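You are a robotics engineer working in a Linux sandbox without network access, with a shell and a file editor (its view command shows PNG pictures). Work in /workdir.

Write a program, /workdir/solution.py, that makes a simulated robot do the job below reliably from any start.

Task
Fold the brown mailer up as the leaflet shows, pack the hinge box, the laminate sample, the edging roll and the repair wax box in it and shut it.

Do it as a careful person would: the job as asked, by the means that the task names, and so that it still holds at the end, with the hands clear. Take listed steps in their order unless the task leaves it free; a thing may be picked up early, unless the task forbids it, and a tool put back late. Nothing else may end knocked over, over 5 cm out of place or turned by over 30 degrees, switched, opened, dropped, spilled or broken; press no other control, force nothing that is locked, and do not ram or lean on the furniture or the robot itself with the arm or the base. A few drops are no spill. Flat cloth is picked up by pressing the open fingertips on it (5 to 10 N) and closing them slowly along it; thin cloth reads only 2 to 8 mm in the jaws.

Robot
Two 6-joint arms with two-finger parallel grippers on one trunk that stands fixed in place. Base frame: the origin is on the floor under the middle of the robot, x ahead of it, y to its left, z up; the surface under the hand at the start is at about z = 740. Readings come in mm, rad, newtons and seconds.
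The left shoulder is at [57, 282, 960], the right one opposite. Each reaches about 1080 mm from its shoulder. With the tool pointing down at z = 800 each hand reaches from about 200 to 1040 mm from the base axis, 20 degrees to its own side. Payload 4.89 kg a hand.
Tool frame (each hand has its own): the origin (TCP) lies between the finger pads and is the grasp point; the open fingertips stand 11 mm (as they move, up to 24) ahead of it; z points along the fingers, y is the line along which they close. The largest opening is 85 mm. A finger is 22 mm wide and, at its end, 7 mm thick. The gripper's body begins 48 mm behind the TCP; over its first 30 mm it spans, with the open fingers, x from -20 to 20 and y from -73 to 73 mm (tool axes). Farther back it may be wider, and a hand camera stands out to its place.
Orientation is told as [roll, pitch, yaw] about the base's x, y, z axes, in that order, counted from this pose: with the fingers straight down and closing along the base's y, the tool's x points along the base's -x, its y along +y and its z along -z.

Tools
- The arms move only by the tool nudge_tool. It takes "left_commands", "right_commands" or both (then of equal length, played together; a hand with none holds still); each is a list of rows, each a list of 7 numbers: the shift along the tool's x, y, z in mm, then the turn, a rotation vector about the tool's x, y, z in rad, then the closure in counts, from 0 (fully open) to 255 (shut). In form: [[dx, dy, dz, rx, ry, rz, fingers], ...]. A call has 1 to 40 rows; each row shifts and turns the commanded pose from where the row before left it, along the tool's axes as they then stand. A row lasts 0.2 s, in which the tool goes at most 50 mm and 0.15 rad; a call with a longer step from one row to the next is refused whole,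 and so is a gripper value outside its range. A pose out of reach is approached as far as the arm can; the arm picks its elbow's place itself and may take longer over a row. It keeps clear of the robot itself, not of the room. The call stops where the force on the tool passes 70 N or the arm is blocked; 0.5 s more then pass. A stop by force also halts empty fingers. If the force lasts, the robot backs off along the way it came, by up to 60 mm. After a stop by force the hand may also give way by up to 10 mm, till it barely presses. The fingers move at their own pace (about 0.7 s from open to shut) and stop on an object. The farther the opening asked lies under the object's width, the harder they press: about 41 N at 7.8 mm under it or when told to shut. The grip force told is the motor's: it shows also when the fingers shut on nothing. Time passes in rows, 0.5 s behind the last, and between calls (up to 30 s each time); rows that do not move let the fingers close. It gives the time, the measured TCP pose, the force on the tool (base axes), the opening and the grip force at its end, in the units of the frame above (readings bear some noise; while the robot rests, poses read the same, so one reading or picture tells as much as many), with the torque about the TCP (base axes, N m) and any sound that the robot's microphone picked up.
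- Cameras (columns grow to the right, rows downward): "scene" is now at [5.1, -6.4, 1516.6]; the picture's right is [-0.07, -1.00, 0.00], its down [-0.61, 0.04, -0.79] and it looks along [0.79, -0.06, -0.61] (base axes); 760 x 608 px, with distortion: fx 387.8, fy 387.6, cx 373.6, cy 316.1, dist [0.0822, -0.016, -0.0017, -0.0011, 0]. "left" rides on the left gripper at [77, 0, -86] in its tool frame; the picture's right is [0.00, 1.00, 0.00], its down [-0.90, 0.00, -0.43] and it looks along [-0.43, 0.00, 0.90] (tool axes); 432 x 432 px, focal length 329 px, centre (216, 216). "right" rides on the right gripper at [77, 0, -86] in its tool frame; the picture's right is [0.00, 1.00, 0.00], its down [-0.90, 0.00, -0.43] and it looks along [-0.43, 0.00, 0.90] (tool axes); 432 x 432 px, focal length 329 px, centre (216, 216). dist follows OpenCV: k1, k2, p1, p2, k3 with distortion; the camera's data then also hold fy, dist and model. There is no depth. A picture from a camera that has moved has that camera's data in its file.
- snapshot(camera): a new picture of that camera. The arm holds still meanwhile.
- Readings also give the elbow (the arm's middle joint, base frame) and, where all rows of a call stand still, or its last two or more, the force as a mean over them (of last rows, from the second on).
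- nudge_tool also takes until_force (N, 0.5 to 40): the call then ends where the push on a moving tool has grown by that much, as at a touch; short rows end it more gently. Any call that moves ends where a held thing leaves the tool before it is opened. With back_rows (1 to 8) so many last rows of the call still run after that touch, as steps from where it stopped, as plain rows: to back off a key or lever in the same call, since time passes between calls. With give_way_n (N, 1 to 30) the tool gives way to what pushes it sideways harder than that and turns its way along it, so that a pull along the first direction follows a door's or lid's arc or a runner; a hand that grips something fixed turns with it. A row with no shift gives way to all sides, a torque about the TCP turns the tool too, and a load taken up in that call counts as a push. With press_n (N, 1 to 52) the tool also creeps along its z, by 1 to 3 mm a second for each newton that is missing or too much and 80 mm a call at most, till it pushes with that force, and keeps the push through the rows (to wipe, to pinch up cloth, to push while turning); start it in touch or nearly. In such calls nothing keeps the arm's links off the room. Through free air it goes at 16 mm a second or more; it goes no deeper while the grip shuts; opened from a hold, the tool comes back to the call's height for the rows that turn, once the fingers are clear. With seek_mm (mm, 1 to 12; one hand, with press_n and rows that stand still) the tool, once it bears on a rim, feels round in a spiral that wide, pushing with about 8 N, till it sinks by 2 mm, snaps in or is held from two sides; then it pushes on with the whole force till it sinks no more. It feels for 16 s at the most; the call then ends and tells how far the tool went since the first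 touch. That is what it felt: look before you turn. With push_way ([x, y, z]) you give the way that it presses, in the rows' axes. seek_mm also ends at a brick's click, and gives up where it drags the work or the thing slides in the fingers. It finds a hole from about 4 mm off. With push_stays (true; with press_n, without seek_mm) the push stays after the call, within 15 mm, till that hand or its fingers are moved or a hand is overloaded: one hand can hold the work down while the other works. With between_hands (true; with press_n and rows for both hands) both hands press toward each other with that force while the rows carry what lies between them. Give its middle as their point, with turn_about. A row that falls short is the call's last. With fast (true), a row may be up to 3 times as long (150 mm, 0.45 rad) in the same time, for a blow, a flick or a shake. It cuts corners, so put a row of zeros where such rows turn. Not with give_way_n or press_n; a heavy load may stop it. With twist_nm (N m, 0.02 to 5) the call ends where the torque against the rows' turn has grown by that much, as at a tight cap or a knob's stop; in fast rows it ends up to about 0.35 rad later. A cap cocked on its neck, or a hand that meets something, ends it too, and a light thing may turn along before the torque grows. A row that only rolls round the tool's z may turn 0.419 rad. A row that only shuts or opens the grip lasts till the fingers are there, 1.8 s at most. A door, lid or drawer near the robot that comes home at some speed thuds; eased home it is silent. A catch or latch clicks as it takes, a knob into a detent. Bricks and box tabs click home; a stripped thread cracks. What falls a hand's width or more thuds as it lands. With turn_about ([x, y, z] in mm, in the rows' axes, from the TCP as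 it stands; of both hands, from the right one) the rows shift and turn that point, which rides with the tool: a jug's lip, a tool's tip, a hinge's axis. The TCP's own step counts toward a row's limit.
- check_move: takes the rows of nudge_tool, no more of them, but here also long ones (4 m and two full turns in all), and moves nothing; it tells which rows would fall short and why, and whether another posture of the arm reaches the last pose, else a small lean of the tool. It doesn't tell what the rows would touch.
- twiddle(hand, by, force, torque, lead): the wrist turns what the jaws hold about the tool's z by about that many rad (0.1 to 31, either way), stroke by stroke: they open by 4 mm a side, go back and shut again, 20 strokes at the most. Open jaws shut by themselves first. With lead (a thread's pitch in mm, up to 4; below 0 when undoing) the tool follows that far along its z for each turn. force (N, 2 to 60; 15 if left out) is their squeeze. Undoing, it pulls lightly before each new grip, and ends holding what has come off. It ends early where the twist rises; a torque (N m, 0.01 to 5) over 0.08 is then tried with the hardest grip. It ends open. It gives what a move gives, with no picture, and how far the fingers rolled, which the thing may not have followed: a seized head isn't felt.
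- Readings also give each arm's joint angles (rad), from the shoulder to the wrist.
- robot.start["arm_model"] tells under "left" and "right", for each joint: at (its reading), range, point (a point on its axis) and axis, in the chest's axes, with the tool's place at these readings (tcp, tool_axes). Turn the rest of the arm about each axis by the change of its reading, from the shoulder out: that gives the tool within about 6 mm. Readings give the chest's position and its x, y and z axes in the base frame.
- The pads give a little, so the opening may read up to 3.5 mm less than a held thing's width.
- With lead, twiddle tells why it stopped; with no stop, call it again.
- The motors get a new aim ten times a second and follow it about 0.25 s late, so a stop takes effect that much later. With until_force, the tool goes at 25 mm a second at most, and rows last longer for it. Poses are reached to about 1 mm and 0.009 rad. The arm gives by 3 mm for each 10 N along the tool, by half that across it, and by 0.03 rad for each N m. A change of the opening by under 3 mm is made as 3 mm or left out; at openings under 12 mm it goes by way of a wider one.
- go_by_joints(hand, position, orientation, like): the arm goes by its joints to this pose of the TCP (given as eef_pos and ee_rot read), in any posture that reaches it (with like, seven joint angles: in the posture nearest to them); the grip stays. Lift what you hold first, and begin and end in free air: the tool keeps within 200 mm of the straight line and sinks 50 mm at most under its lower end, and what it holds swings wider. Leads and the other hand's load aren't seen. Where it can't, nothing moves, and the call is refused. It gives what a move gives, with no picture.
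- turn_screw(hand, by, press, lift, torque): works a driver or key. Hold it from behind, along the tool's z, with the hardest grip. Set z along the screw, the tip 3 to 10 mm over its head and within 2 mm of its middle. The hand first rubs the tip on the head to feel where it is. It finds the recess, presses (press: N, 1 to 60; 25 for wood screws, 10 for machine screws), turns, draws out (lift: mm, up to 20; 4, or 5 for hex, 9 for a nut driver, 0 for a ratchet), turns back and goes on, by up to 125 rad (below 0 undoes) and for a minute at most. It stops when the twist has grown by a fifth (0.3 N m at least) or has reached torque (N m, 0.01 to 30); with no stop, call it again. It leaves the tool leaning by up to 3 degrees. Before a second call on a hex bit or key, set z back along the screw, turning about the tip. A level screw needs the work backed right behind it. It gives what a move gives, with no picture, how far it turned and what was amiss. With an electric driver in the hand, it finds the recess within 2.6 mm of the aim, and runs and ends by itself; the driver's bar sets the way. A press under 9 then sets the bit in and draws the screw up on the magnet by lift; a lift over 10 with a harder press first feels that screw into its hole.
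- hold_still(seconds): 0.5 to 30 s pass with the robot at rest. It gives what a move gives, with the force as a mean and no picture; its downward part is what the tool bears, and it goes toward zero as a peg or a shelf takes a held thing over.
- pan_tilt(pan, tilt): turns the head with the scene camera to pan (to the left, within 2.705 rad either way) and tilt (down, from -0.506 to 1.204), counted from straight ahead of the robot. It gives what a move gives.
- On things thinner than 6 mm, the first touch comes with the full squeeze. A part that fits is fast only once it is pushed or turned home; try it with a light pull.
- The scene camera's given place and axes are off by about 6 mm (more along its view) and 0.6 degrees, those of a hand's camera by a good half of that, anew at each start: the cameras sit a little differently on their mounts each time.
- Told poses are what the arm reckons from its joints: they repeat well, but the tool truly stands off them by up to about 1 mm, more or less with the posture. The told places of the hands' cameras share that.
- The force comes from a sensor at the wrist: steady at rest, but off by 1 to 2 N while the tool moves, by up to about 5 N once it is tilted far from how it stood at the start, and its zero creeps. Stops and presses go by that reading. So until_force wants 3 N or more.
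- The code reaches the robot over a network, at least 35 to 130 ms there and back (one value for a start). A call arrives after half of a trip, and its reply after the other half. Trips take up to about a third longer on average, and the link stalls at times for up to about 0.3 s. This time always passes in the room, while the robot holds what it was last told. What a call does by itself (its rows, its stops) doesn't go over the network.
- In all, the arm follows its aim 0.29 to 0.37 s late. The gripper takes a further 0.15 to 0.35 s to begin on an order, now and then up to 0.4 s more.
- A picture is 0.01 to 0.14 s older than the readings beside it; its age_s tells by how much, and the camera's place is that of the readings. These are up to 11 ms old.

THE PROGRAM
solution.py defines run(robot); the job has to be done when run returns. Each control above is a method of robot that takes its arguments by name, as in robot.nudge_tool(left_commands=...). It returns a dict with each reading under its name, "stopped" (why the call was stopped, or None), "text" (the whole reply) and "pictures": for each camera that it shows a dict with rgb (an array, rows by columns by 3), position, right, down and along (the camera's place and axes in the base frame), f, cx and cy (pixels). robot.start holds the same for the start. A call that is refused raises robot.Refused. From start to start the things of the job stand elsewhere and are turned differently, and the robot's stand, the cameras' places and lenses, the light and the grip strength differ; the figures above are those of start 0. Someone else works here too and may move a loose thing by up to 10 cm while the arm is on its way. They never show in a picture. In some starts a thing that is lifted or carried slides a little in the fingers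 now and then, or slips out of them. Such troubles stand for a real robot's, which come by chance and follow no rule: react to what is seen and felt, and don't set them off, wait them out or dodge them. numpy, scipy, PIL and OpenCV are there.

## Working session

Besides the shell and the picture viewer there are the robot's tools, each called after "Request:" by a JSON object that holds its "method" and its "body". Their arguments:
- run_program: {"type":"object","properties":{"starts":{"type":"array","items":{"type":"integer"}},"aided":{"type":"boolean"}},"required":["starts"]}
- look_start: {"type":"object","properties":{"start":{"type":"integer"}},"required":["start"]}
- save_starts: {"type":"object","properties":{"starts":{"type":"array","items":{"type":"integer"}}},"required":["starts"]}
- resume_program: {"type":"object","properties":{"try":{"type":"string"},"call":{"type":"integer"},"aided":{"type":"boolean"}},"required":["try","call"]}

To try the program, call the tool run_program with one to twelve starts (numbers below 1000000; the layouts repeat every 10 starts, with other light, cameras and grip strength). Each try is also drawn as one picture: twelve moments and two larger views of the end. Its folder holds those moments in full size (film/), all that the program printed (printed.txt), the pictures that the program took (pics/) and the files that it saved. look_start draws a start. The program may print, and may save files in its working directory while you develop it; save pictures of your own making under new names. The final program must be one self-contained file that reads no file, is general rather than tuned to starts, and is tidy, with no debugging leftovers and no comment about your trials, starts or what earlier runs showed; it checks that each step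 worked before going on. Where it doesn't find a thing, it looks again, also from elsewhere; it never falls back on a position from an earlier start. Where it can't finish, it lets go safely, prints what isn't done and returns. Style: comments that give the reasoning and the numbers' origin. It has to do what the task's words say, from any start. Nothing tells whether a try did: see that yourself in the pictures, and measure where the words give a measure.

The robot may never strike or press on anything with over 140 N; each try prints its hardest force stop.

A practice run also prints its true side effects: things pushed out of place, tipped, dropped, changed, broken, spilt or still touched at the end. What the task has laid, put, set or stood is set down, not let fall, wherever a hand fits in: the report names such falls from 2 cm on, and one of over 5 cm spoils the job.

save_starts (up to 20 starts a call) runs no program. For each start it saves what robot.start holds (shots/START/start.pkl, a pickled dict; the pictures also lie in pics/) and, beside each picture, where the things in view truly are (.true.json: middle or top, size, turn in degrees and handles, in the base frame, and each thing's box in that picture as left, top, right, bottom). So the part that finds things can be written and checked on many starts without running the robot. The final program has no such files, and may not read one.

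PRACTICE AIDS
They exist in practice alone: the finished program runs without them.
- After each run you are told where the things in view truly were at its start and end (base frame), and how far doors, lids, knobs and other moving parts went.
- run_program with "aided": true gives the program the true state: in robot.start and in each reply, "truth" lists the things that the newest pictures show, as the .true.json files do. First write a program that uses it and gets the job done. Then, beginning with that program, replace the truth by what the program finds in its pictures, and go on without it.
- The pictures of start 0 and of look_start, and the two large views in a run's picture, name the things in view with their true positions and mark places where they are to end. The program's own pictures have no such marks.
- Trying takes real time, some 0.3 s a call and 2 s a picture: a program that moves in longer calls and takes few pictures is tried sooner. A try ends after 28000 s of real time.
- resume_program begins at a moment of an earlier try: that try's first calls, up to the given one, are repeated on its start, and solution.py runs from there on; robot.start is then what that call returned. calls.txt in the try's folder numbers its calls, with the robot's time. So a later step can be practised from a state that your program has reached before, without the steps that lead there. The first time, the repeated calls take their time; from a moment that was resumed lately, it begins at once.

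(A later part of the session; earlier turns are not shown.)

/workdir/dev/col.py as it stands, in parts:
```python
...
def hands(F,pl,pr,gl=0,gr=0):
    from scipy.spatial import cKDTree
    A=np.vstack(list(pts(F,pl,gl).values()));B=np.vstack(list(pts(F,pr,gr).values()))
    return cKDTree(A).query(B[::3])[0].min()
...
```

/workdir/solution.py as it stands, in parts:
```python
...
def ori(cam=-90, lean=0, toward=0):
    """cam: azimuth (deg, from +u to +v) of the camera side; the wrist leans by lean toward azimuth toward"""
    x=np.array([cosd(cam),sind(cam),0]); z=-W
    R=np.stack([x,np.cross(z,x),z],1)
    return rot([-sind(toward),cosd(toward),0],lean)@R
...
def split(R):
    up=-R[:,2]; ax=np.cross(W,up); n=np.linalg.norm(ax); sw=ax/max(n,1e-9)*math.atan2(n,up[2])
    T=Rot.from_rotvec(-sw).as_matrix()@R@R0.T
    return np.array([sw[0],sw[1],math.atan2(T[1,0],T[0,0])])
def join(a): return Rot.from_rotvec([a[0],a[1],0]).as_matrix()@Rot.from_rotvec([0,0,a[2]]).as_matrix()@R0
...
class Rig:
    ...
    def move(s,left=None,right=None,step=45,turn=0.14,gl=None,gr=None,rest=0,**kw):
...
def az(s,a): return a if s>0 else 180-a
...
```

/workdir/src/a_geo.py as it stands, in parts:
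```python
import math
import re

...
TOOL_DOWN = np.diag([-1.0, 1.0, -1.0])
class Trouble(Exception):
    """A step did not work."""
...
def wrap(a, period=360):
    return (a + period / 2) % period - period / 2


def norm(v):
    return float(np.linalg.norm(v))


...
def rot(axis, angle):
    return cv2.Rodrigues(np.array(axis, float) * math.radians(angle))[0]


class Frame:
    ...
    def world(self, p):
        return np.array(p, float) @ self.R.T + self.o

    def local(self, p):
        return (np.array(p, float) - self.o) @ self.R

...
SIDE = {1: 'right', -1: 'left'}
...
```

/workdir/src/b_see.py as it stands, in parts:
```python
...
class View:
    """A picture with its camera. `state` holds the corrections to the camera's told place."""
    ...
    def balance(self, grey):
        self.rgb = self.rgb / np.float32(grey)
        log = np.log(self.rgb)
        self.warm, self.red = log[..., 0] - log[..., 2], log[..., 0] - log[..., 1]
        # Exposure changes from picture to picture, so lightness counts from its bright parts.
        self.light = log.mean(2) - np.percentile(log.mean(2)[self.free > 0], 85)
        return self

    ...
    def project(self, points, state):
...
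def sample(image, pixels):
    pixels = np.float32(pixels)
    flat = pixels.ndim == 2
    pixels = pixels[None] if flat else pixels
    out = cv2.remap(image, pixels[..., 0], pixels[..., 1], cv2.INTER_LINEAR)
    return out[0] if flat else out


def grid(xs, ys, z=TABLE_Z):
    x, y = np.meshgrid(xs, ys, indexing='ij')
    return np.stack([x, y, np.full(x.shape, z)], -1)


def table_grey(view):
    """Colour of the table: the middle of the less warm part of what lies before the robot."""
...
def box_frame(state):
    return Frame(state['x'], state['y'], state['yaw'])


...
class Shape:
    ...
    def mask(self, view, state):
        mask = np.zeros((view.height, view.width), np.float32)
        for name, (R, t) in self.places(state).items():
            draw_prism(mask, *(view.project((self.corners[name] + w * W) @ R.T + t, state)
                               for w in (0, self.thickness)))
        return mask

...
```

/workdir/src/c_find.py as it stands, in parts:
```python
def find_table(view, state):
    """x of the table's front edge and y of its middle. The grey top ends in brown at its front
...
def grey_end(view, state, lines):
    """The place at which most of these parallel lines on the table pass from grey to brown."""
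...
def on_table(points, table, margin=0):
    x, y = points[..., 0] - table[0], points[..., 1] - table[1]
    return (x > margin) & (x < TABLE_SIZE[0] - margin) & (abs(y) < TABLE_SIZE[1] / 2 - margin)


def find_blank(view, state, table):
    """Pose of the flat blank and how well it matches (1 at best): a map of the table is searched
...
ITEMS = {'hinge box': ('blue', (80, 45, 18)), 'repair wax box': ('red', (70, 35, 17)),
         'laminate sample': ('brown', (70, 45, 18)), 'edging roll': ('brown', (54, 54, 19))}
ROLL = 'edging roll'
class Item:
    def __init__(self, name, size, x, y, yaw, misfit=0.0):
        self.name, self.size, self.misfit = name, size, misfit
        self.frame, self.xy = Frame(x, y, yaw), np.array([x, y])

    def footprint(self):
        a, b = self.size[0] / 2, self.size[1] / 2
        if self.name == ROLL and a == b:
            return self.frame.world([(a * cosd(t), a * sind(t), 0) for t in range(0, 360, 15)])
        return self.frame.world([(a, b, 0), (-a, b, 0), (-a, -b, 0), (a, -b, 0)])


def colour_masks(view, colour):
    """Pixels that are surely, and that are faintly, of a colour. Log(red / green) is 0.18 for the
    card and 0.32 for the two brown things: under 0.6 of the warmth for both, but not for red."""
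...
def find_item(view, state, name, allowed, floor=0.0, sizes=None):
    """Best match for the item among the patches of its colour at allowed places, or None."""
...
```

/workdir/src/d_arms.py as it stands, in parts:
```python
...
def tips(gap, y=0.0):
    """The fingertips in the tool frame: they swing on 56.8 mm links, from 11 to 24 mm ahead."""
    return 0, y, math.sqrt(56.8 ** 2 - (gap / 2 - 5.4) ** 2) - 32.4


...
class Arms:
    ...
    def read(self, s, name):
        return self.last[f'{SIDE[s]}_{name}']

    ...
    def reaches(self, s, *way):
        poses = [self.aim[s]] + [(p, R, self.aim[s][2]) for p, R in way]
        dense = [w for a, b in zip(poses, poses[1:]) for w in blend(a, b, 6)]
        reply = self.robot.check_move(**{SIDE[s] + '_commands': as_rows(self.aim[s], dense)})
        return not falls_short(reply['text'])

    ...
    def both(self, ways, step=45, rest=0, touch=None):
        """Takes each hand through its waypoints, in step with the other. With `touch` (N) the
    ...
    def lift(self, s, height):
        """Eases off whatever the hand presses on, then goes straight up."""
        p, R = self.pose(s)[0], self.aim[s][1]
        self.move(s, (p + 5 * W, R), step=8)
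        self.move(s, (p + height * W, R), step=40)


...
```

```bash
cd /workdir && cut -c1-330 runs/007_start5/printed.txt | head -14; grep -h "held thing left\|out of reach" runs/0[23]*/printed.txt | cut -c1-200 | head -12; sed -n 1,40p dev/kin.py; grep -n "" runs/039_start4/printed.txt | cut -c1-210 | head -50
```

```text
left hand would fall short: row 1 (row 1: joint 3 at its end (1 is at the shoulder); short by 60.0 mm and 0.087 rad; no clear posture reaches the last pose from here; it does with the tool turned by [0.052, -0.489, 0.175] rad about the base axes)
['stopped', 'text', 'left hand would fall short', 'truth', 'pictures']
left hand would fall short: row 1 (row 1: joint 3 at its end (1 is at the shoulder); short by 60.0 mm and 0.087 rad; no clear posture reaches the last pose from here; it does with the tool turned by [0.052, -0.489, 0.175] rad about the base axes)
TEXT 2 ['left hand out of reach, approached as far as the arm can: row 9 (row 9: joint 3 at its end (1 is at the shoulder); short by 20.0 mm and 0.035 rad)']
t: 4.8
left_eef_pos: [779.1, 3.7, 846.9]
left_ee_rot: [-0.328, 0.503, -0.093]
left_wrist_force: [0.2, 2.1, 0.9]
left_wrist_torque: [-0.22, 0.01, 0.15]
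left_finger_gap: 0.0
left_grip_force: 31.3
left_joint angles: [0.246, 1.391, 0.0, 0.037, 0.977, 1.171, 0.147]
left_elbow: [464.0, 310.8, 1036.0]
left hand out of reach, approached as far as the arm can: row 9 (row 9: joint 3 at its end (1 is at the shoulder); short by 20.0 mm and 0.035 rad)
TEXT 46 ['right hand out of reach, approached as far as the arm can: row 4 (row 4: joint 3 at its end (1 is at the shoulder); short by 20.0 mm and 0.0 rad)']
    if 'out of reach' in s.last['text'] or 'short' in s.last['text']: raise RuntimeError('short')
STOP 114 stopped in row 1 (left hand): the held thing left the tool; the commanded pose is now the measured one
STOP 129 stopped in row 4 (left hand): the held thing left the tool; the commanded pose is now the measured one
STOP 129 stopped in row 4 (left hand): the held thing left the tool; the comman []
TEXT 116 ['stopped in row 2 (left hand): the held thing left the tool; the commanded pose is now the measured one']
TEXT 111 ['stopped in row 4 (left hand): the held thing left the tool; the commanded pose is now the measured one']
TEXT 163 ['stopped in row 3 (right hand): the held thing left the tool; the commanded pose is now the measured one']
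TEXT 174 ['stopped in row 2 (left hand): the held thing left the tool; the commanded pose is now the measured one']
TEXT 182 ['stopped in row 5 (right hand): the held thing left the tool; the commanded pose is now the measured one']
TEXT 184 ['left hand out of reach, approached as far as the arm can: row 10 (row 10: joint 3 at its end (1 is at the shoulder); short by 3.0 ']
    if 'out of reach' in s.last['text'] or 'short' in s.last['text']: raise RuntimeError('short')
import pickle,numpy as np
from scipy.spatial.transform import Rotation as Rot
M=pickle.load(open('/workdir/shots/0/start.pkl','rb'))['arm_model']
IDX=[0,1,3,4,5,6]
def rod(a,t):
    K=np.array([[0,-a[2],a[1]],[a[2],0,-a[0]],[-a[1],a[0],0]]); return np.eye(3)+np.sin(t)*K+(1-np.cos(t))*K@K
class Arm:
    def __init__(s,h):
        m=M[h]; s.q0=np.array(m['at'])[IDX]; s.P=np.array(m['point'])[IDX]+[0,0,960]; s.A=np.array(m['axis'])[IDX]
        s.A/=np.linalg.norm(s.A,axis=1)[:,None]; s.rng=np.array(m['range'])[IDX]; s.tcp=np.array(m['tcp'])+[0,0,960]; s.R=np.array(m['tool_axes']).T
    def fk(s,q):
        R=np.eye(3); t=np.zeros(3); P=[];A=[]
        for i in range(6):
            p=R@s.P[i]+t; a=R@s.A[i]; P.append(p);A.append(a)
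            Q=rod(a,q[i]-s.q0[i]); R=Q@R; t=Q@(t-p)+p
        return R@s.tcp+t,R@s.R,np.array(P),np.array(A)
    def ik(s,p,R,q=None,it=60):
        q=s.q0.copy() if q is None else q.copy()
        for k in range(it):
            t,Q,P,A=s.fk(q)
            e=np.r_[(p-t)/300,Rot.from_matrix(R@Q.T).as_rotvec()]
            if np.abs(e).max()<1e-4: break
            J=np.vstack([np.cross(A,t-P).T/300,A.T])
            dq=J.T@np.linalg.solve(J@J.T+1e-4*np.eye(6),e)
            dq*=min(1,0.25/np.abs(dq).max()); q=np.clip(q+dq,s.rng[:,0],s.rng[:,1])
        return q,np.abs(e).max()<2e-3
    def margin(s,q): return np.minimum(q-s.rng[:,0],s.rng[:,1]-q)
ARMS={h:Arm(h) for h in ('left','right')}
1:[703.    4.1 740. ] -89.0
2:303 look  | [0,0,1] y-0 t0 | bw=89 fw=90 lwt=80 l=-27 rfe=90 riw=96 rlw=97 row=90 rwt=83
3:305 astride L[-110,86,117] F[-0.5,1.6,-1.9] R[105,-12,65] F[2.2,-3.3,50.0] | [0,0,1] y-0 t0 | fw=90 low=90 lwt=80 l=-27 rfe=90 riw=96 rlw=97 row=90 rwt=83
4:306 fork 8.8 L[-117,84,123] F[-0.2,1.7,-1.9] R[105,-12,65] F[2.4,-3.2,50.4] | [0,0,1] y-0 t0 | fw=90 low=90 lwt=80 l=-20 rfe=90 riw=96 rlw=97 row=90 rwt=83
5:307 wfork L[-97,61,131] F[-2.2,0.2,-1.2] R[105,-12,65] F[1.6,-3.0,50.3] | [0,0,2] y-0 t0 | liw=99 llw=80 low=90 lwt=80 l=-18 rfe=90 riw=96 rlw=97 row=90 rwt=83
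6:309 wforkout L[-147,54,169] F[0.3,0.8,-2.4] R[105,-12,65] F[2.8,-3.0,49.8] | [0,0,1] y-0 t0 | bw=90 fw=90 llw=39 lwt=80 l=-20 rfe=90 riw=96 rlw=97 row=90 rwt=83
7:311 behind L[-140,98,107] F[0.0,1.2,-1.3] R[105,-12,65] F[1.1,-3.3,50.4] | [0,0,1] y-0 t0 | fw=90 liw=99 llw=39 low=90 lwt=80 rfe=90 riw=96 rlw=97 row=90 rwt=83
8:312 wing90 L[-101,40,135] F[-2.1,1.3,-2.2] R[105,-12,65] F[2.4,-2.3,50.0] | [0,0,2] y-0 t0 | liw=99 llw=87 low=90 lwt=80 l=-14 rfe=90 riw=96 rlw=97 row=90 rwt=83
9:313 wing135 L[-68,51,135] F[-1.6,-0.3,-1.1] R[105,-12,65] F[1.5,-2.9,50.0] | [0,0,2] y-0 t0 | liw=99 llw=133 lwt=80 l=-22 rfe=90 riw=96 rlw=97 row=90 rwt=83
10:314 wing178 L[-48,77,126] F[-1.8,-0.9,-1.2] R[105,-12,65] F[1.7,-3.5,50.5] | [0,1,2] y-0 t0 | bw=90 llw=160 lwt=80 l=-32 rfe=90 riw=96 rlw=97 row=90 rwt=83
11:315 dwelt L[-48,77,125] F[-0.7,-0.5,-0.7] R[105,-12,65] F[2.2,-3.0,50.0] | [0,1,1] y-0 t0 | bw=90 llw=160 lwt=80 l=-32 rfe=90 riw=96 rlw=97 row=90 rwt=83
12:317 wingout L[-191,37,170] F[0.1,1.0,-1.8] R[105,-12,65] F[2.8,-3.5,50.4] | [-1,1,1] y-0 t0 | bw=90 fw=90 llw=92 lwt=80 l=-27 rfe=90 riw=96 rlw=96 row=90 rwt=83
13:[703.8   4.6 740. ] -89.0
14:318 look  | [0,0,1] y0 t0 | bw=90 fw=90 llw=92 lwt=80 l=-27 rfe=90 riw=96 rlw=96 row=90 rwt=83
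15:320 over L[-39,116,190] F[-0.3,0.9,-0.1] R[106,-13,65] F[2.5,-3.4,50.2] | [0,0,1] y0 t0 | bw=90 fw=90 llw=92 l=-27 rfe=90 riw=96 rlw=96 row=90 rwt=83
16:321 fork 8.4 L[-38,65,210] F[-0.5,1.7,-0.4] R[106,-13,65] F[2.3,-3.5,50.5] | [0,0,1] y0 t0 | bw=90 fw=90 llw=92 l=-2 rfe=90 riw=96 rlw=96 row=90 rwt=83
17:322 flap40 L[-39,65,209] F[-1.7,-1.4,2.9] R[106,-13,65] F[2.4,-3.3,50.1] | [0,0,1] y0 t0 | bw=91 fw=90 llw=92 l=-5 rfe=90 riw=96 rlw=96 row=90 rwt=83 tf=35
18:TEXT 323 ['stopped in row 4 (left hand): the held thing left the tool; the commanded pose is now the measured one']
19:325 flap70 L[-39,79,199] F[-1.3,-0.4,2.5] R[106,-12,65] F[-0.6,1.4,33.6] | [0,0,1] y0 t0 | bw=90 fw=90 llw=92 l=-14 rfe=90 riw=96 rlw=96 row=90 rwt=83 tf=69
20:326 flap100 L[-40,95,184] F[-2.2,-0.9,0.8] R[106,-12,65] F[-1.2,0.8,33.8] | [0,0,1] y0 t0 | bw=89 fw=90 llw=92 l=-23 rfe=90 riw=96 rlw=96 row=90 rwt=83 tf=101
21:328 relax L[-40,98,197] F[-0.4,-0.3,-1.4] R[106,-12,65] F[-0.1,1.2,34.3] | [0,0,2] y0 t0 | bw=89 fw=90 llw=92 l=-18 rfe=90 riw=96 rlw=96 row=90 rwt=83 tf=57
22:329 flapout L[-40,61,248] F[-0.7,-0.2,-0.9] R[106,-12,65] F[-0.4,1.6,33.9] | [0,0,2] y0 t0 | bw=89 fw=90 llw=92 l=-18 rfe=90 riw=96 rlw=96 row=90 rwt=83 tf=57
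23:[704.    5.1 740. ] -89.0
24:330 look  | [0,0,2] y-0 t0 | bw=89 fw=90 llw=92 l=-18 rfe=90 riw=96 rlw=96 row=90 rwt=83 tf=57
```

```bash
cd /workdir && cat > src/e_lay.py <<'E'


# ---------------------------------------------------------------- finding and laying out

ROOM = Frame(0, 0, 0)
GRIP_SIDE = {'hinge box': -1, 'repair wax box': -1, 'laminate sample': 1, 'edging roll': 1}
BLANK_POINTS = np.vstack([rim[::3, 0] for rim in MAILER.rims.values()])
PIVOT = 40 * V      # every point 105 mm from here lies on card, however the blank is turned


def pivot_pose(frame):
    return np.array([*frame.world(PIVOT)[:2], frame.yaw])


def swept(way):
    """Points that the flat blank covers at poses along a way of (pivot x, pivot y, turn)."""
    poses = [a + (b - a) * t for a, b in zip(way, way[1:])
             for t in np.linspace(0, 1, 2 + int(max(norm((b - a)[:2]) / 20, abs(b - a)[2] / 6)))]
    return np.array([Frame(*pose).world(BLANK_POINTS - PIVOT) for pose in poses])


class Bench:
    """What is known of the table and the things on it, and the handling of loose things."""

    def __init__(self, robot):
        self.robot, self.arms = robot, Arms(robot)
        # Blur moves an edge between card and table 0.75 pixels toward the darker card.
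        self.state = {(camera, 'blur'): -0.75 for camera in ('left', 'right', 'scene')}
        self.grey, self.items, self.table, self.others = {}, {}, None, None

    @property
    def frame(self):
        return box_frame(self.state)

    @property
    def workplace(self):
        """The front wall overhangs the table, so that a finger can get under it."""
        return Frame(self.table[0] + 40, self.table[1], -90)

    def view(self, s=0):
        camera = SIDE.get(s, 'scene')
        picture = self.robot.snapshot(camera=camera)['pictures'][camera]
        view = View(camera, picture, self.arms.read(s, 'finger_gap') if s else 0)
        if camera not in self.grey:
            self.grey[camera] = table_grey(view)
        return view.balance(self.grey[camera])

    def overview(self, s, apart=290, lean=10):
        middle = self.table[1] if self.table else 0
        return np.array([600, middle - s * apart, 1150]), ori(180, lean, 180), FULL_GAP

    def locate_blank(self):
        """Coarsely in the scene picture, then exactly in those of the hands. Returns the views."""
        for head in (None, (0, 0.7), (-0.3, 0.8), (0.3, 0.8)):
            self.arms.both({s: [self.overview(s, 340 if head else 290)] for s in SIDE}, rest=1)
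            if head:
                self.robot.pan_tilt(pan=head[0], tilt=head[1])
            views = [self.view(s) for s in (0, 1, -1)]
            try:
                table = self.table or find_table(views[0], self.state)
            except Trouble:
                continue
            pose, match = find_blank(views[0], self.state, table)
            state, agree = fit(MAILER, views[1:], {**self.state, **pose},
                               {'x': 20, 'y': 20, 'yaw': 5}, (24, 16, 10, 6, 4, 3))
            if match > 0.55 and agree > 60:
                self.state, self.table = state, table
                return views
        raise Trouble('the flat mailer was not found')

    def measure_edge(self, views):
        edge, middle = self.table
        lines = grid(np.arange(edge + 45, edge - 45, -1.0), middle + np.arange(-500, 500, 8.0))
        self.table = (float(np.mean([grey_end(view, self.state, lines.swapaxes(0, 1))[0]
                                     for view in views])), middle)

    def survey(self):
        scene, *views = self.locate_blank()
        # The blank, now well placed, shows how the scene camera is off.
        self.state = fit(MAILER, [scene], self.state, camera_spread('scene', 6, 0.6),
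                         (10, 6, 3, 2, 2))[0]
        self.table = find_table(scene, self.state)
        self.measure_edge(views)
        for name in sorted(ITEMS, key=lambda name: name != ROLL):
            self.items[name] = self.spot(name, views) or self.search(name)
        # Whatever else is brown on the table is the leaflet's pictures.
        points = grid(self.table[0] + np.arange(0, 600, 4), self.table[1] + np.arange(-600, 600, 4))
        pixels = scene.project(points, self.state)
        blank = cv2.dilate(MAILER.mask(scene, self.state), np.ones((13, 13)))
        brown = (sample(scene.warm, pixels) > 0.25) & (sample(blank, pixels) == 0)
        brown = cv2.erode(np.uint8(brown & on_table(points, self.table, 30)), np.ones((3, 3))) > 0
        for item in self.items.values():
            brown &= item.distance(points) > 35
        self.others = cKDTree(np.vstack([points[brown], 9999 * W]))

    def spot(self, name, views, misfit=5.0):
        """The item as these views show it on the table, or None."""
        def allowed(point):
            twin = [item for other, item in self.items.items()
                    if other != name and ITEMS[other][0] == ITEMS[name][0]]
            return on_table(point, self.table, 5) and all(t.distance(point) > 5 for t in twin)

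        found = [find_item(view, self.state, name, allowed) for view in views]
        found = [item for item in found if item and item.misfit < misfit]
        return min(found, key=lambda item: item.misfit, default=None)

    def search(self, name, hands=(1, -1)):
        """Looks for an item from several places high over the table."""
        for apart, lean in ((290, 10), (160, 20), (400, 0)):
            self.arms.both({s: [self.overview(s, apart, lean)] for s in hands}, rest=1)
            item = self.spot(name, [self.view(s) for s in hands])
            if item:
                return item
        item = self.spot(name, [self.view()])
        if not item:
            raise Trouble(f'the {name} was not found')
        return item

    def calibrate(self):
        """A hand camera's offset turns with the hand and the blank does not, so views of the
        blank from three sides part the two."""
        F, views = self.workplace, []
        for u, v, w, camera in ((190, 70, 250, -165), (190, 90, 230, -10), (170, -20, 270, -90)):
            self.arms.both({s: [F.pose((s * u, v, w), ori(az(s, camera)))] for s in SIDE}, rest=2)
            views += [self.view(s) for s in SIDE]
        spread = {'x': 10, 'y': 10, 'yaw': 2,
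                  **camera_spread('left', 3, 0.3), **camera_spread('right', 3, 0.3)}
        state, agree = fit(MAILER, views, self.state, spread, (12, 8, 4, 3, 3))
        if agree < 250:
            raise Trouble('the blank is not where it was laid')
        self.state = state
        self.measure_edge(views[-2:])

    # ------------------------------------------------------------ loose things

    def grasp(self, s, item, axes, leans, then=None):
        """The most upright grip that the hand reaches: (rotation in the room, width), or None.
        Axis 0 closes along the item's length and axis 1 along its width."""
        rivals = [other for other in self.items.values() if other.name != item.name]
        options = []
        for axis in axes:
            cameras = (180, 135, 225) if item.round else (
                180 + wrap(item.frame.yaw + 90 * (axis == 0) - 180, 180),)
            for camera, lean, back in itertools.product(cameras, leans, (0, 180)):
                R, width = ori(camera, lean, camera + back), item.size[axis]
                fingers = item.frame.o + np.outer((-1, 1), R[:, 1]) * (width / 2 + 15)
                crowded = any(other.distance(fingers).min() < 14 for other in rivals)
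                # The wrist's housing, 300 mm up, stands out 180 mm to the hand's own side; past
                # the table's right end there is 45 mm of room.
                housing = item.xy[1] - 300 * R[1, 2] - 180 * s
                if (lean or not back) and housing > self.table[1] - TABLE_SIZE[1] / 2 - 35:
                    options.append((lean + 60 * crowded + 40 * (width > 75), len(options), R, width))
        for _, _, R, width in sorted(options):
            way = [grip_pose(item.xy, w, R, width) for w in (120, 4)]
            if self.arms.reaches(s, *way, *([grip_pose(then, 4, R, width)] if then is not None else [])):
                return R, width
        return None

    def take(self, s, name, choose):
        """Grips an item and lifts it 15 mm. It is looked at from 150 and from 45 mm, since it may
        be moved meanwhile. choose(item) gives the grip; returns it, or None if there is none."""
        arms, height = self.arms, 150
        for _ in range(8):
            item = self.items[name]
            grip = choose(item)
            if not grip:
                return None
            R, width = grip
            if height < 150:
                arms.move(s, grip_pose(item.xy, height, R, width), step=30, rest=2)
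            else:
                arms.move(s, (*grip_pose(item.xy, height, R, width), FULL_GAP), rest=2)
            seen = self.spot(name, [self.view(s)], 3.0)
            if not seen or norm(seen.xy - item.xy) > 25:
                arms.move(s, grip_pose(item.xy, 150, R, width))
                self.items[name] = seen or self.spot(name, [self.view(s)]) or self.search(name, [s])
                height = 150
                continue
            self.items[name] = seen
            if height == 150:
                height = 45
                continue
            if not seen.round:
                R = rot(W, wrap(seen.frame.yaw - item.frame.yaw, 180)) @ R
            arms.move(s, (*grip_pose(seen.xy, 32, R, width), min(FULL_GAP, width + 20)), step=15)
            if not arms.move(s, grip_pose(seen.xy, 5, R, width), step=6, touch=12):
                # 6 mm under its width gives about 25 N: it holds, and spares a light carton.
                arms.move(s, gap=width - 6, rest=2)
                if arms.read(s, 'grip_force') > 8 and abs(arms.read(s, 'finger_gap') - width) < 5:
                    arms.carrying = s
                    arms.move(s, grip_pose(seen.xy, 20, R, width), step=8)
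                    return grip
                arms.move(s, gap=min(FULL_GAP, width + 20), rest=1)
            arms.lift(s, 60)
            height = 150
        raise Trouble(f'the {name} could not be gripped')

    def set_down(self, s, xy, R, width, floor=0):
        """Lowers what is held to the height at which it was taken, and lets go."""
        arms = self.arms
        arms.move(s, grip_pose(xy, floor + 27, R, width), step=15)
        arms.move(s, grip_pose(xy, floor + 4, R, width), step=5, rest=1, touch=20)
        arms.carrying = None
        arms.move(s, gap=width + 5, rest=2)
        arms.move(s, grip_pose(xy, floor + 27, R, width), step=8)

    def in_the_way(self, item, covered):
        """Of the blank, or of the hands, which fold within 250 mm to each side of it."""
        u, v, _ = self.workplace.local(item.footprint()).T
        return item.distance(covered).min() < 18 or bool(((abs(u) < 250) & (v < 330)).any())

    def bring(self, name, covered):
        """Puts an item at a free place beside the workplace, where its hand reaches it upright."""
        s, F = GRIP_SIDE[name], self.workplace
        places = [F.world((s * u, v, 0)) for u in range(310, 440, 20) for v in range(20, 240, 20)]
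        rivals = [other for other in self.items.values() if other.name != name]
        places = [p for p in places if np.linalg.norm(covered - p, axis=-1).min() > 65
                  and self.others.query(p)[0] > 130 and all(r.distance(p) > 75 for r in rivals)]
        if not places:
            raise Trouble(f'there is no free place for the {name}')
        xy = min(places, key=lambda p: norm(F.local(p) - (s * 310, 90, 0)))[:2]
        for _ in range(4):
            hand = 1 if F.local(self.items[name].frame.o)[0] > 0 else -1
            try:
                grip = self.take(hand, name, lambda it: self.grasp(hand, it, (1, 0), (0, 12, 24), xy))
                if not grip:
                    raise Trouble(f'the {name} is out of reach')
                R, width = grip
                item = self.items[name]
                # Carried 40 mm up: over the other things, with little way to fall.
                self.arms.move(hand, *[grip_pose(p, 45, R, width) for p in (item.xy, xy)], step=25)
                self.set_down(hand, xy, R, width)
                self.items[name] = Item(name, item.size, *xy, item.frame.yaw)
                self.arms.move(hand, grip_pose(xy, 150, R, width))
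                return
            except Slipped:
                self.arms.lift(hand, 110)
                self.items[name] = self.spot(name, [self.view(hand)]) or self.search(name, [hand])
        raise Trouble(f'the {name} keeps slipping')

    # ------------------------------------------------------------ laying the blank

    def plan_way(self):
        """Slides the blank straight to the workplace, or first to a place where it can be turned:
        whichever keeps it off the leaflet, overhangs least and has the fewest things in its way."""
        start, goal = pivot_pose(self.frame), pivot_pose(self.workplace)
        goal[2] = start[2] + wrap(goal[2] - start[2])
        ways = [[start, goal]]
        for x, y in itertools.product((20, 70, 120), (-120, -60, 0)):
            via = goal[:2] + (x, y)
            ways.append([start, np.append(via, start[2]), np.append(via, goal[2]), goal])

        def cost(way):
            points = swept(way)
            # The leaflet's pictures have a white margin of up to 35 mm.
            near = np.maximum(55 - self.others.query(points)[0].min(1), 0).max()
            overhang = max(self.table[0] - points[..., 0].min() - 100, 0)
            hit = sum(self.in_the_way(item, points) for item in self.items.values())
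            return 30 * near + 6 * overhang + 80 * hit + 60 * len(way)

        return min(ways, key=cost)

    def slide(self, goal):
        """Two shut fingers press on the blank with about 10 N and move it, by 50 degrees at most:
        they grip card better than the table does. Returns whether that was the whole way."""
        start = pivot_pose(self.frame)
        turn = wrap(goal[2] - start[2])
        share = min(1, 50 / max(abs(turn), 1))

        def finger(s, t, w):
            middle = start[:2] + (goal - start)[:2] * share * t
            offset = rot(W, turn * share * (t - 0.5)) @ (-105 * s * V)
            return (*ROOM.pose(np.append(middle, w) + offset, ori(180, 24, 180 + 55 * s)), 0)

        self.arms.both({s: [finger(s, 0, 100), finger(s, 0, 40), finger(s, 0, 12)] for s in SIDE})
        self.arms.both({s: [finger(s, 0, -1)] for s in SIDE}, step=4)
        self.arms.both({s: [finger(s, t / 7, -1) for t in range(8)] for s in SIDE}, step=8)
        self.arms.both({s: [finger(s, 1, 40)] for s in SIDE}, step=10)
        return share == 1

    def lay_out(self):
        way = self.plan_way()
        for _ in range(30):
            start = pivot_pose(self.frame)
            way[0] = np.append(start[:2], way[1][2] + wrap(start[2] - way[1][2]))
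            covered = swept(way)
            blocking = [name for name, item in self.items.items() if self.in_the_way(item, covered)]
            miss = way[1] - way[0]
            if blocking:
                self.bring(blocking[0], covered)
            elif len(way) > 2 and norm(miss[:2]) < 15 and abs(miss[2]) < 8:
                way.pop(1)
                continue
            elif norm(miss[:2]) > 3.5 or abs(miss[2]) > 1.2:
                self.slide(way[1])
            elif ('left', 0) not in self.state:
                self.calibrate()
                way[-1][:2] = pivot_pose(self.workplace)[:2]
                continue
            else:
                return
            views = self.locate_blank()[1:]
            for name, item in self.items.items():
                self.items[name] = self.spot(name, views) or item
        raise Trouble('the blank could not be laid at the edge of the table')


def camera_spread(camera, shift, turn):
    return {(camera, i): shift if i < 3 else turn for i in range(6)}


def grip_pose(xy, height, R, width):
    """Fingertips at an opening of `width` about xy, their lowest corner `height` over the table."""
    return ROOM.pose((*xy, height + 11 * abs(R[2, 0])), R, tips(width))
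E
python3 - <<'E'
s=open('/workdir/src/a_geo.py').read().replace("import math\n","import itertools\nimport math\n").replace("from scipy.spatial.transform","from scipy.spatial import cKDTree\nfrom scipy.spatial.transform")
open('/workdir/src/a_geo.py','w').write(s)
s=open('/workdir/src/c_find.py').read()
s=s.replace("""np.array([x, y])

    def footprint""","""np.array([x, y])
        self.round = size[0] == size[1]

    def distance(self, points):
        \"\"\"From points to the item, as seen from above.\"\"\"
        p = abs(self.frame.local(points)[..., :2])
        if self.round:
            return np.linalg.norm(p, axis=-1) - self.size[0] / 2
        return np.linalg.norm(np.maximum(p - np.array(self.size[:2]) / 2, 0), axis=-1)

    def footprint""").replace("if self.name == ROLL and a == b:","if self.round:")
open('/workdir/src/c_find.py','w').write(s)
E
cat > dev/hooks.py <<'E'


# ================= DEV HOOKS
import pickle, sys, traceback, os
PIV={'back wall':(0,64),'front wall':(0,-64),'left outer wall':(-103.4,0),'right outer wall':(103.4,0)}
FLAT={'left back ear':(-100,96.5),'right back ear':(100,96.5),'left front ear':(-100,-96.3),'right front ear':(100,-96.3),'left inner wall':(-173.1,0),'right inner wall':(173.1,0),'left wall top':(-166.3,0),'right wall top':(166.3,0),'lid':(0,127),'tuck flap':(0,251.7),'left lid wing':(-92.2,188),'right lid wing':(92.2,188)}
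TN={'back wall':'back','front wall':'front','tuck flap':'flap'}
for _s in ('left','right'): TN.update({_s+' outer wall':_s+' outer',_s+' wall top':_s+' top',_s+' inner wall':_s+' inner',_s+' lid wing':_s+' wing'})
def tframe(T):
    if 'brown mailer' not in T: return None
    m=T['brown mailer']; A=[(0,0)];B=[m['centre'][:2]]
    for n,t in T.items():
        if n in PIV: A.append(PIV[n]);B.append(t['pivot'][:2])
        elif n in FLAT and t['pivot'][2]<743 and t['centre'][2]<743: A.append(FLAT[n]);B.append(t['pivot'][:2])
    A=np.array(A,float);B=np.array(B,float)
    if len(A)<3: return Frame(m['centre'][0],m['centre'][1],m['yaw'])
    a=A-A.mean(0);b=B-B.mean(0); y=math.degrees(math.atan2((a[:,0]*b[:,1]-a[:,1]*b[:,0]).sum(),(a*b).sum()))
    o=B.mean(0)-rot(W,y)[:2,:2]@A.mean(0)
    return Frame(o[0],o[1],y)
def abbr(n): return ''.join(w[0] for w in n.split())
class Proxy:
    def __init__(s,r): s.r=r; s.start=r.start; s.Refused=r.Refused; s.n=0; s.job=None; s.T={}; s.f=open('log.txt','w'); s.t=0
    def say(s,*a): print(*a,file=s.f,flush=True)
    def __getattr__(s,name):
        def call(**k):
            r=getattr(s.r,name)(**k); s.n+=1
            if r.get('truth'): s.T={t['name'].replace('brown mailer ',''):t for t in r['truth']}
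            fr=[f for f in traceback.extract_stack()[:-1] if f.name not in('play','both','move','lift','wait','view','reaches','<listcomp>','<lambda>','<dictcomp>','<genexpr>')][-1]
            o=f'{s.n} {fr.name}:{fr.lineno}'
            if name in('nudge_tool','hold_still'):
                s.t=r['t']; F=s.job.frame if 'x' in s.job.state else ROOM
                for h in ('left','right'):
                    R=Rotation.from_euler('xyz',r[h+'_ee_rot']).as_matrix()@TOOL_DOWN; g=r[h+'_finger_gap']
                    if h+'_commands' in k or np.linalg.norm(r[h+'_wrist_force'])>4: o+=f" {h[0].upper()}{np.round(F.local(r[h+'_eef_pos']+R@tips(g))).astype(int).tolist()}F{np.round(F.R.T@r[h+'_wrist_force']).astype(int).tolist()}"+(f"g{g:.0f}/{r[h+'_grip_force']:.0f}" if 1<g<84 else '')
                m=s.T.get('brown mailer')
                if m: o+=f" | {np.round(F.local(m['centre'])).astype(int).tolist()}y{wrap(m['yaw']-F.yaw):.0f}"+(f"t{m['tilt']}" if m['tilt'] else '')
                o+=' '+' '.join(f"{abbr(n)}={t['now']:.0f}" for n,t in sorted(s.T.items()) if 'now' in t and abs(t['now'])>1.6)
                ex=[l[:110] for l in r['text'].split('\n') if not l.startswith(('t:','left_','right_','chest','head','left joints allow','right joints allow','stops so far'))]
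                if ex: o+=' TEXT '+str(ex)
                s.say(o.replace(', ',','))
            elif name=='check_move': s.say(o,'check',r['text'][:100])
            return r
        return call
def compare(job,tag):
    p=job.robot; F=tframe(p.T); o=f'{p.n} t={p.t:.0f} ## {tag}'
    if F and 'x' in job.state: o+=f" frame err {np.round(F.local(job.frame.o)[:2],1).tolist()} {wrap(job.frame.yaw-F.yaw):.1f} at {np.round(job.workplace.local(F.o)[:2],1).tolist()} {wrap(F.yaw+90):.1f}"
    for n,t in sorted(p.T.items()):
        if 'now' in t and (abs(t['now'])>2 or abs(job.state.get(TN.get(n,n),0))>2): o+=f" {abbr(n)}={job.state.get(TN.get(n,n),0):.0f}/{t['now']:.0f}"
    p.say(o)
def item_say(job,it,tag):
    p=job.robot; t=p.T.get(it.name) if it else None
    if it is None: p.say(p.n,'##',tag,'None')
    elif t: p.say(p.n,'##',tag,it.name[:5],np.round(job.frame.local(t['centre'])).astype(int).tolist(),'err',np.round(it.xy-t['centre'][:2],1).tolist(),0 if it.round else round(wrap(it.frame.yaw-t['yaw'],180),1),'tilt',t['tilt'],'misfit',round(it.misfit,1))
    else: p.say(p.n,'##',tag,it.name[:5],np.round(job.frame.local(it.frame.o)).astype(int).tolist(),round(wrap(it.frame.yaw+90,180)),'misfit',round(it.misfit,1))
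def wrapm(cls,name,after):
    if not hasattr(cls,name): return
    f=getattr(cls,name)
    def g(self,*a,**k):
        r=f(self,*a,**k); after(self,r,a); return r
    setattr(cls,name,g)
for _n in ('locate_blank','calibrate'): wrapm(Bench,_n,lambda j,r,a,_n=_n:compare(j,_n+f' table {np.round(j.table,1).tolist()}'))
wrapm(Bench,'spot',lambda j,r,a:len(a)>2 and item_say(j,r,'spot '+a[0][:5]))
wrapm(Bench,'survey',lambda j,r,a:[item_say(j,i,'survey') for i in j.items.values()])
wrapm(Bench,'plan_way',lambda j,r,a:j.robot.say('## way',[np.round(w).tolist() for w in r]))
def _saveview(j,v,a):
    p=j.robot; pickle.dump((v.camera,v.picture,j.arms.last and {k:x for k,x in j.arms.last.items() if k not in('pictures','truth')},dict(j.state),j.grey,j.table,p.T),open(f'v{p.n:03d}.pkl','wb'))
wrapm(Bench,'view',_saveview)
E
cat > dev/run.py <<'E'
def run(robot):
    p=Proxy(robot); j=Bench(p); p.job=j
    try:
        j.survey(); j.lay_out(); compare(j,'end'); print('laid',p.t)
    except Trouble as e:
        print('TROUBLE',e); p.say(traceback.format_exc())
E
cat > mk <<'E'
#!/bin/sh
cd /workdir; cat src/*.py dev/hooks.py dev/run.py > solution.py; python3 -m py_compile solution.py
E
cp dev/run.py /tmp/; ./mk
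```

```text
(no output)
```

Request:
{"method": "run_program", "body": {"starts": [2,8,9], "aided": true}}

```text
start 2: the program ran to its end; ended at 94 s after 65 calls; force stops 0; side effects: none; picture: runs/042_start2/film.png
truly, at the start (base frame, mm): brown mailer middle [762.0, -21.0, 741.0], turned -123.0 degrees; hinge box middle [907.0, 308.0, 749.0], turned -68.0 degrees; brown mailer inside top [766.0, -23.0, 743.0], turned -123.0 degrees; laminate sample middle [806.0, -443.0, 749.0], turned -57.0 degrees; edging roll middle [721.0, -332.0, 749.0], turned -97.0 degrees; repair wax box middle [638.0, 191.0, 748.0], turned 31.0 degrees; brown mailer left front ear middle [754.0, 139.0, 741.0], turned to -0.0 degrees (shut 90.0, open 0.0); brown mailer front wall middle [683.0, 32.0, 741.0], turned to 0.0 degrees (shut 90.0, open 0.0); brown mailer left wall top middle [856.0, 121.0, 741.0], turned to 0.0 degrees (shut 90.0, open 0.0); brown mailer left outer wall middle [837.0, 92.0, 741.0], turned to 0.0 degrees (shut 90.0, open 0.0); brown mailer left inner wall middle [875.0, 150.0, 741.0], turned to 0.0 degrees (shut 90.0, open 0.0); brown mailer right inner wall middle [650.0, -191.0, 741.0], turned to 0.0 degrees (shut 90.0, open 0.0); brown mailer right wall top middle [669.0, -162.0, 741.0], turned to 0.0 degrees (shut 90.0, open 0.0); brown mailer right front ear middle [613.0, -76.0, 741.0], turned to -0.0 degrees (shut 90.0, open 0.0); brown mailer right outer wall middle [688.0, -133.0, 741.0], turned to 0.0 degrees (shut 90.0, open 0.0); brown mailer left back ear middle [912.0, 35.0, 741.0], turned to 0.0 degrees (shut 90.0, open 0.0)
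truly, at the end (base frame, mm): brown mailer middle [613.0, -24.0, 742.0], turned -90.0 degrees; hinge box middle [907.0, 308.0, 749.0], turned -68.0 degrees; brown mailer inside top [617.0, -24.0, 743.0], turned -90.0 degrees; laminate sample middle [806.0, -443.0, 749.0], turned -57.0 degrees; edging roll middle [721.0, -332.0, 749.0], turned -97.0 degrees; repair wax box middle [688.0, 283.0, 748.0], turned 30.0 degrees; brown mailer right inner wall middle [613.0, -228.0, 742.0], turned to 0.0 degrees (shut 90.0, open 0.0); brown mailer left inner wall middle [613.0, 180.0, 742.0], turned to 0.0 degrees (shut 90.0, open 0.0); brown mailer right wall top middle [613.0, -194.0, 742.0], turned to 0.0 degrees (shut 90.0, open 0.0); brown mailer left wall top middle [613.0, 146.0, 742.0], turned to 0.0 degrees (shut 90.0, open 0.0); brown mailer right outer wall middle [613.0, -159.0, 741.0], turned to -0.0 degrees (shut 90.0, open 0.0); brown mailer left outer wall middle [613.0, 111.0, 741.0], turned to -0.0 degrees (shut 90.0, open 0.0); brown mailer right front ear middle [519.0, -153.0, 742.0], turned to 0.0 degrees (shut 90.0, open 0.0); brown mailer left front ear middle [519.0, 105.0, 742.0], turned to 0.0 degrees (shut 90.0, open 0.0); brown mailer right back ear middle [707.0, -153.0, 742.0], turned to 0.0 degrees (shut 90.0, open 0.0)
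truly, parts that move: brown mailer left front ear turns from 90 (shut) to 0 (open) degrees: -0 at the start, -0 to -0 on the way, 0 at the end; brown mailer front wall turns from 90 (shut) to 0 (open) degrees: 0 at the start, 0 to 0 on the way, 0 at the end; brown mailer left wall top turns from 90 (shut) to 0 (open) degrees: 0 at the start, 0 to 0 on the way, 0 at the end; brown mailer left outer wall turns from 90 (shut) to 0 (open) degrees: 0 at the start, 0 to 0 on the way, -0 at the end; brown mailer left inner wall turns from 90 (shut) to 0 (open) degrees: 0 at the start, 0 to 0 on the way, 0 at the end; brown mailer right inner wall turns from 90 (shut) to 0 (open) degrees: 0 at the start, 0 to 0 on the way, 0 at the end; brown mailer right wall top turns from 90 (shut) to 0 (open) degrees: 0 at the start, 0 to 0 on the way, 0 at the end; brown mailer right front ear turns from 90 (shut) to 0 (open) degrees: -0 at the start, -0 to -0 on the way, 0 at the end
laid 93.3

start 8: the program ran to its end; ended at 260 s after 178 calls; force stops 0; side effects: none; picture: runs/042_start8/film.png
truly, at the start (base frame, mm): brown mailer middle [877.0, -80.0, 741.0], turned 132.0 degrees; hinge box middle [694.0, 195.0, 749.0], turned 69.0 degrees; brown mailer inside top [874.0, -83.0, 743.0], turned 132.0 degrees; laminate sample middle [847.0, -392.0, 749.0], turned -133.0 degrees; edging roll middle [740.0, -442.0, 749.0], turned 10.0 degrees; repair wax box middle [801.0, 174.0, 748.0], turned 15.0 degrees; brown mailer tuck flap middle [667.0, -266.0, 741.0], turned to -0.0 degrees (shut 90.0, open 0.0); brown mailer lid middle [735.0, -206.0, 741.0], turned to 0.0 degrees (shut 90.0, open 0.0); brown mailer left lid wing middle [810.0, -293.0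, 741.0], turned to 0.0 degrees (shut 90.0, open 0.0); brown mailer right lid wing middle [657.0, -120.0, 741.0], turned to 0.0 degrees (shut 90.0, open 0.0); brown mailer right inner wall middle [741.0, 73.0, 741.0], turned to 0.0 degrees (shut 90.0, open 0.0); brown mailer back wall middle [805.0, -144.0, 741.0], turned to -0.0 degrees (shut 90.0, open 0.0); brown mailer right wall top middle [764.0, 47.0, 741.0], turned to 0.0 degrees (shut 90.0, open 0.0); brown mailer left back ear middle [891.0, -239.0, 741.0], turned to 0.0 degrees (shut 90.0, open 0.0); brown mailer right back ear middle [721.0, -46.0, 741.0], turned to 0.0 degrees (shut 90.0, open 0.0); brown mailer right outer wall middle [787.0, 21.0, 741.0], turned to 0.0 degrees (shut 90.0, open 0.0)
truly, at the end (base frame, mm): brown mailer middle [614.0, -85.0, 742.0], turned -90.0 degrees; hinge box middle [694.0, 259.0, 749.0], turned 70.0 degrees; brown mailer inside top [618.0, -85.0, 743.0], turned -90.0 degrees; laminate sample middle [637.0, -415.0, 749.0], turned -133.0 degrees; edging roll middle [740.0, -442.0, 749.0], turned 10.0 degrees; repair wax box middle [812.0, 222.0, 748.0], turned 15.0 degrees; brown mailer left wall top middle [614.0, 85.0, 741.0], turned to 0.0 degrees (shut 90.0, open 0.0); brown mailer right wall top middle [614.0, -255.0, 742.0], turned to 0.1 degrees (shut 90.0, open 0.0); brown mailer left inner wall middle [614.0, 119.0, 742.0], turned to 0.0 degrees (shut 90.0, open 0.0); brown mailer left outer wall middle [614.0, 50.0, 741.0], turned to -0.0 degrees (shut 90.0, open 0.0); brown mailer right inner wall middle [614.0, -289.0, 742.0], turned to 0.0 degrees (shut 90.0, open 0.0); brown mailer right outer wall middle [614.0, -220.0, 741.0], turned to -0.0 degrees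 (shut 90.0, open 0.0); brown mailer left front ear middle [520.0, 44.0, 742.0], turned to 0.1 degrees (shut 90.0, open 0.0); brown mailer right front ear middle [520.0, -213.0, 742.0], turned to 0.0 degrees (shut 90.0, open 0.0); brown mailer left back ear middle [709.0, 44.0, 742.0], turned to 0.1 degrees (shut 90.0, open 0.0); brown mailer right back ear middle [709.0, -213.0, 742.0], turned to 0.0 degrees (shut 90.0, open 0.0)
truly, parts that move: brown mailer tuck flap turns from 90 (shut) to 0 (open) degrees: -0 at the start, -0 to -0 on the way, 0 at the end; brown mailer lid turns from 90 (shut) to 0 (open) degrees: 0 at the start, 0 to 0 on the way, 0 at the end; brown mailer left lid wing turns from 90 (shut) to 0 (open) degrees: 0 at the start, 0 to 0.1 on the way, 0.1 at the end; brown mailer right lid wing turns from 90 (shut) to 0 (open) degrees: 0 at the start, 0 to 0.2 on the way, 0.2 at the end; brown mailer right inner wall turns from 90 (shut) to 0 (open) degrees: 0 at the start, 0 to 0 on the way, 0 at the end; brown mailer back wall turns from 90 (shut) to 0 (open) degrees: -0 at the start, -0 to -0 on the way, 0 at the end; brown mailer right wall top turns from 90 (shut) to 0 (open) degrees: 0 at the start, 0 to 0.1 on the way, 0.1 at the end; brown mailer left back ear turns from 90 (shut) to 0 (open) degrees: 0 at the start, 0 to 0.1 on the way, 0.1 at the end
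laid 259.4

start 9: the program ran to its end; ended at 178 s after 129 calls; force stops 0; side effects: none; picture: runs/042_start9/film.png
truly, at the start (base frame, mm): brown mailer middle [774.0, -227.0, 741.0], turned 7.0 degrees; hinge box middle [718.0, 123.0, 749.0], turned -128.0 degrees; brown mailer inside top [773.0, -223.0, 743.0], turned 7.0 degrees; laminate sample middle [825.0, -482.0, 749.0], turned 9.0 degrees; edging roll middle [711.0, -457.0, 749.0], turned -171.0 degrees; repair wax box middle [764.0, 251.0, 748.0], turned 131.0 degrees; brown mailer left lid wing middle [634.0, -53.0, 741.0], turned to 0.0 degrees (shut 90.0, open 0.0); brown mailer tuck flap middle [738.0, 50.0, 741.0], turned to -0.0 degrees (shut 90.0, open 0.0); brown mailer lid middle [749.0, -39.0, 741.0], turned to 0.0 degrees (shut 90.0, open 0.0); brown mailer left inner wall middle [571.0, -253.0, 741.0], turned to -0.0 degrees (shut 90.0, open 0.0); brown mailer left front ear middle [658.0, -337.0, 741.0], turned to -0.0 degrees (shut 90.0, open 0.0); brown mailer left back ear middle [634.0, -150.0, 741.0], turned to 0.0 degrees (shut 90.0, open 0.0); brown mailer left wall top middle [605.0, -249.0, 741.0], turned to -0.0 degrees (shut 90.0, open 0.0); brown mailer left outer wall middle [640.0, -244.0, 741.0], turned to -0.0 degrees (shut 90.0, open 0.0); brown mailer back wall middle [761.0, -132.0, 741.0], turned to -0.0 degrees (shut 90.0, open 0.0); brown mailer right lid wing middle [864.0, -23.0, 741.0], turned to 0.0 degrees (shut 90.0, open 0.0)
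truly, at the end (base frame, mm): brown mailer middle [616.0, -135.0, 742.0], turned -89.0 degrees; hinge box middle [694.0, 174.0, 749.0], turned -128.0 degrees; brown mailer inside top [620.0, -135.0, 743.0], turned -89.0 degrees; laminate sample middle [758.0, -522.0, 749.0], turned 9.0 degrees; edging roll middle [655.0, -503.0, 749.0], turned -171.0 degrees; repair wax box middle [764.0, 251.0, 748.0], turned 131.0 degrees; brown mailer left wall top middle [613.0, 35.0, 742.0], turned to 0.1 degrees (shut 90.0, open 0.0); brown mailer right wall top middle [618.0, -304.0, 742.0], turned to 0.0 degrees (shut 90.0, open 0.0); brown mailer left inner wall middle [613.0, 70.0, 742.0], turned to 0.0 degrees (shut 90.0, open 0.0); brown mailer left outer wall middle [614.0, 0.0, 741.0], turned to -0.0 degrees (shut 90.0, open 0.0); brown mailer right outer wall middle [618.0, -270.0, 742.0], turned to 0.0 degrees (shut 90.0, open 0.0); brown mailer right inner wall middle [619.0, -339.0, 742.0], turned to 0.0 degrees (shut 90.0, open 0.0); brown mailer right front ear middle [524.0, -265.0, 742.0], turned to 0.0 degrees (shut 90.0, open 0.0); brown mailer left front ear middle [520.0, -7.0, 742.0], turned to 0.1 degrees (shut 90.0, open 0.0); brown mailer left back ear middle [708.0, -5.0, 742.0], turned to 0.1 degrees (shut 90.0, open 0.0); brown mailer right back ear middle [712.0, -262.0, 742.0], turned to 0.1 degrees (shut 90.0, open 0.0)
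truly, parts that move: brown mailer left lid wing turns from 90 (shut) to 0 (open) degrees: 0 at the start, 0 to 0.3 on the way, 0.3 at the end; brown mailer tuck flap turns from 90 (shut) to 0 (open) degrees: -0 at the start, -0 to -0 on the way, 0 at the end; brown mailer lid turns from 90 (shut) to 0 (open) degrees: 0 at the start, 0 to 0 on the way, 0 at the end; brown mailer left inner wall turns from 90 (shut) to 0 (open) degrees: -0 at the start, -0 to -0 on the way, 0 at the end; brown mailer left front ear turns from 90 (shut) to 0 (open) degrees: -0 at the start, -0 to 0.1 on the way, 0.1 at the end; brown mailer left back ear turns from 90 (shut) to 0 (open) degrees: 0 at the start, 0 to 0.2 on the way, 0.1 at the end; brown mailer left wall top turns from 90 (shut) to 0 (open) degrees: -0 at the start, -0 to 0.1 on the way, 0.1 at the end; brown mailer left outer wall turns from 90 (shut) to 0 (open) degrees: -0 at the start, -0 to 0.1 on the way, -0 at the end
laid 178.0
```

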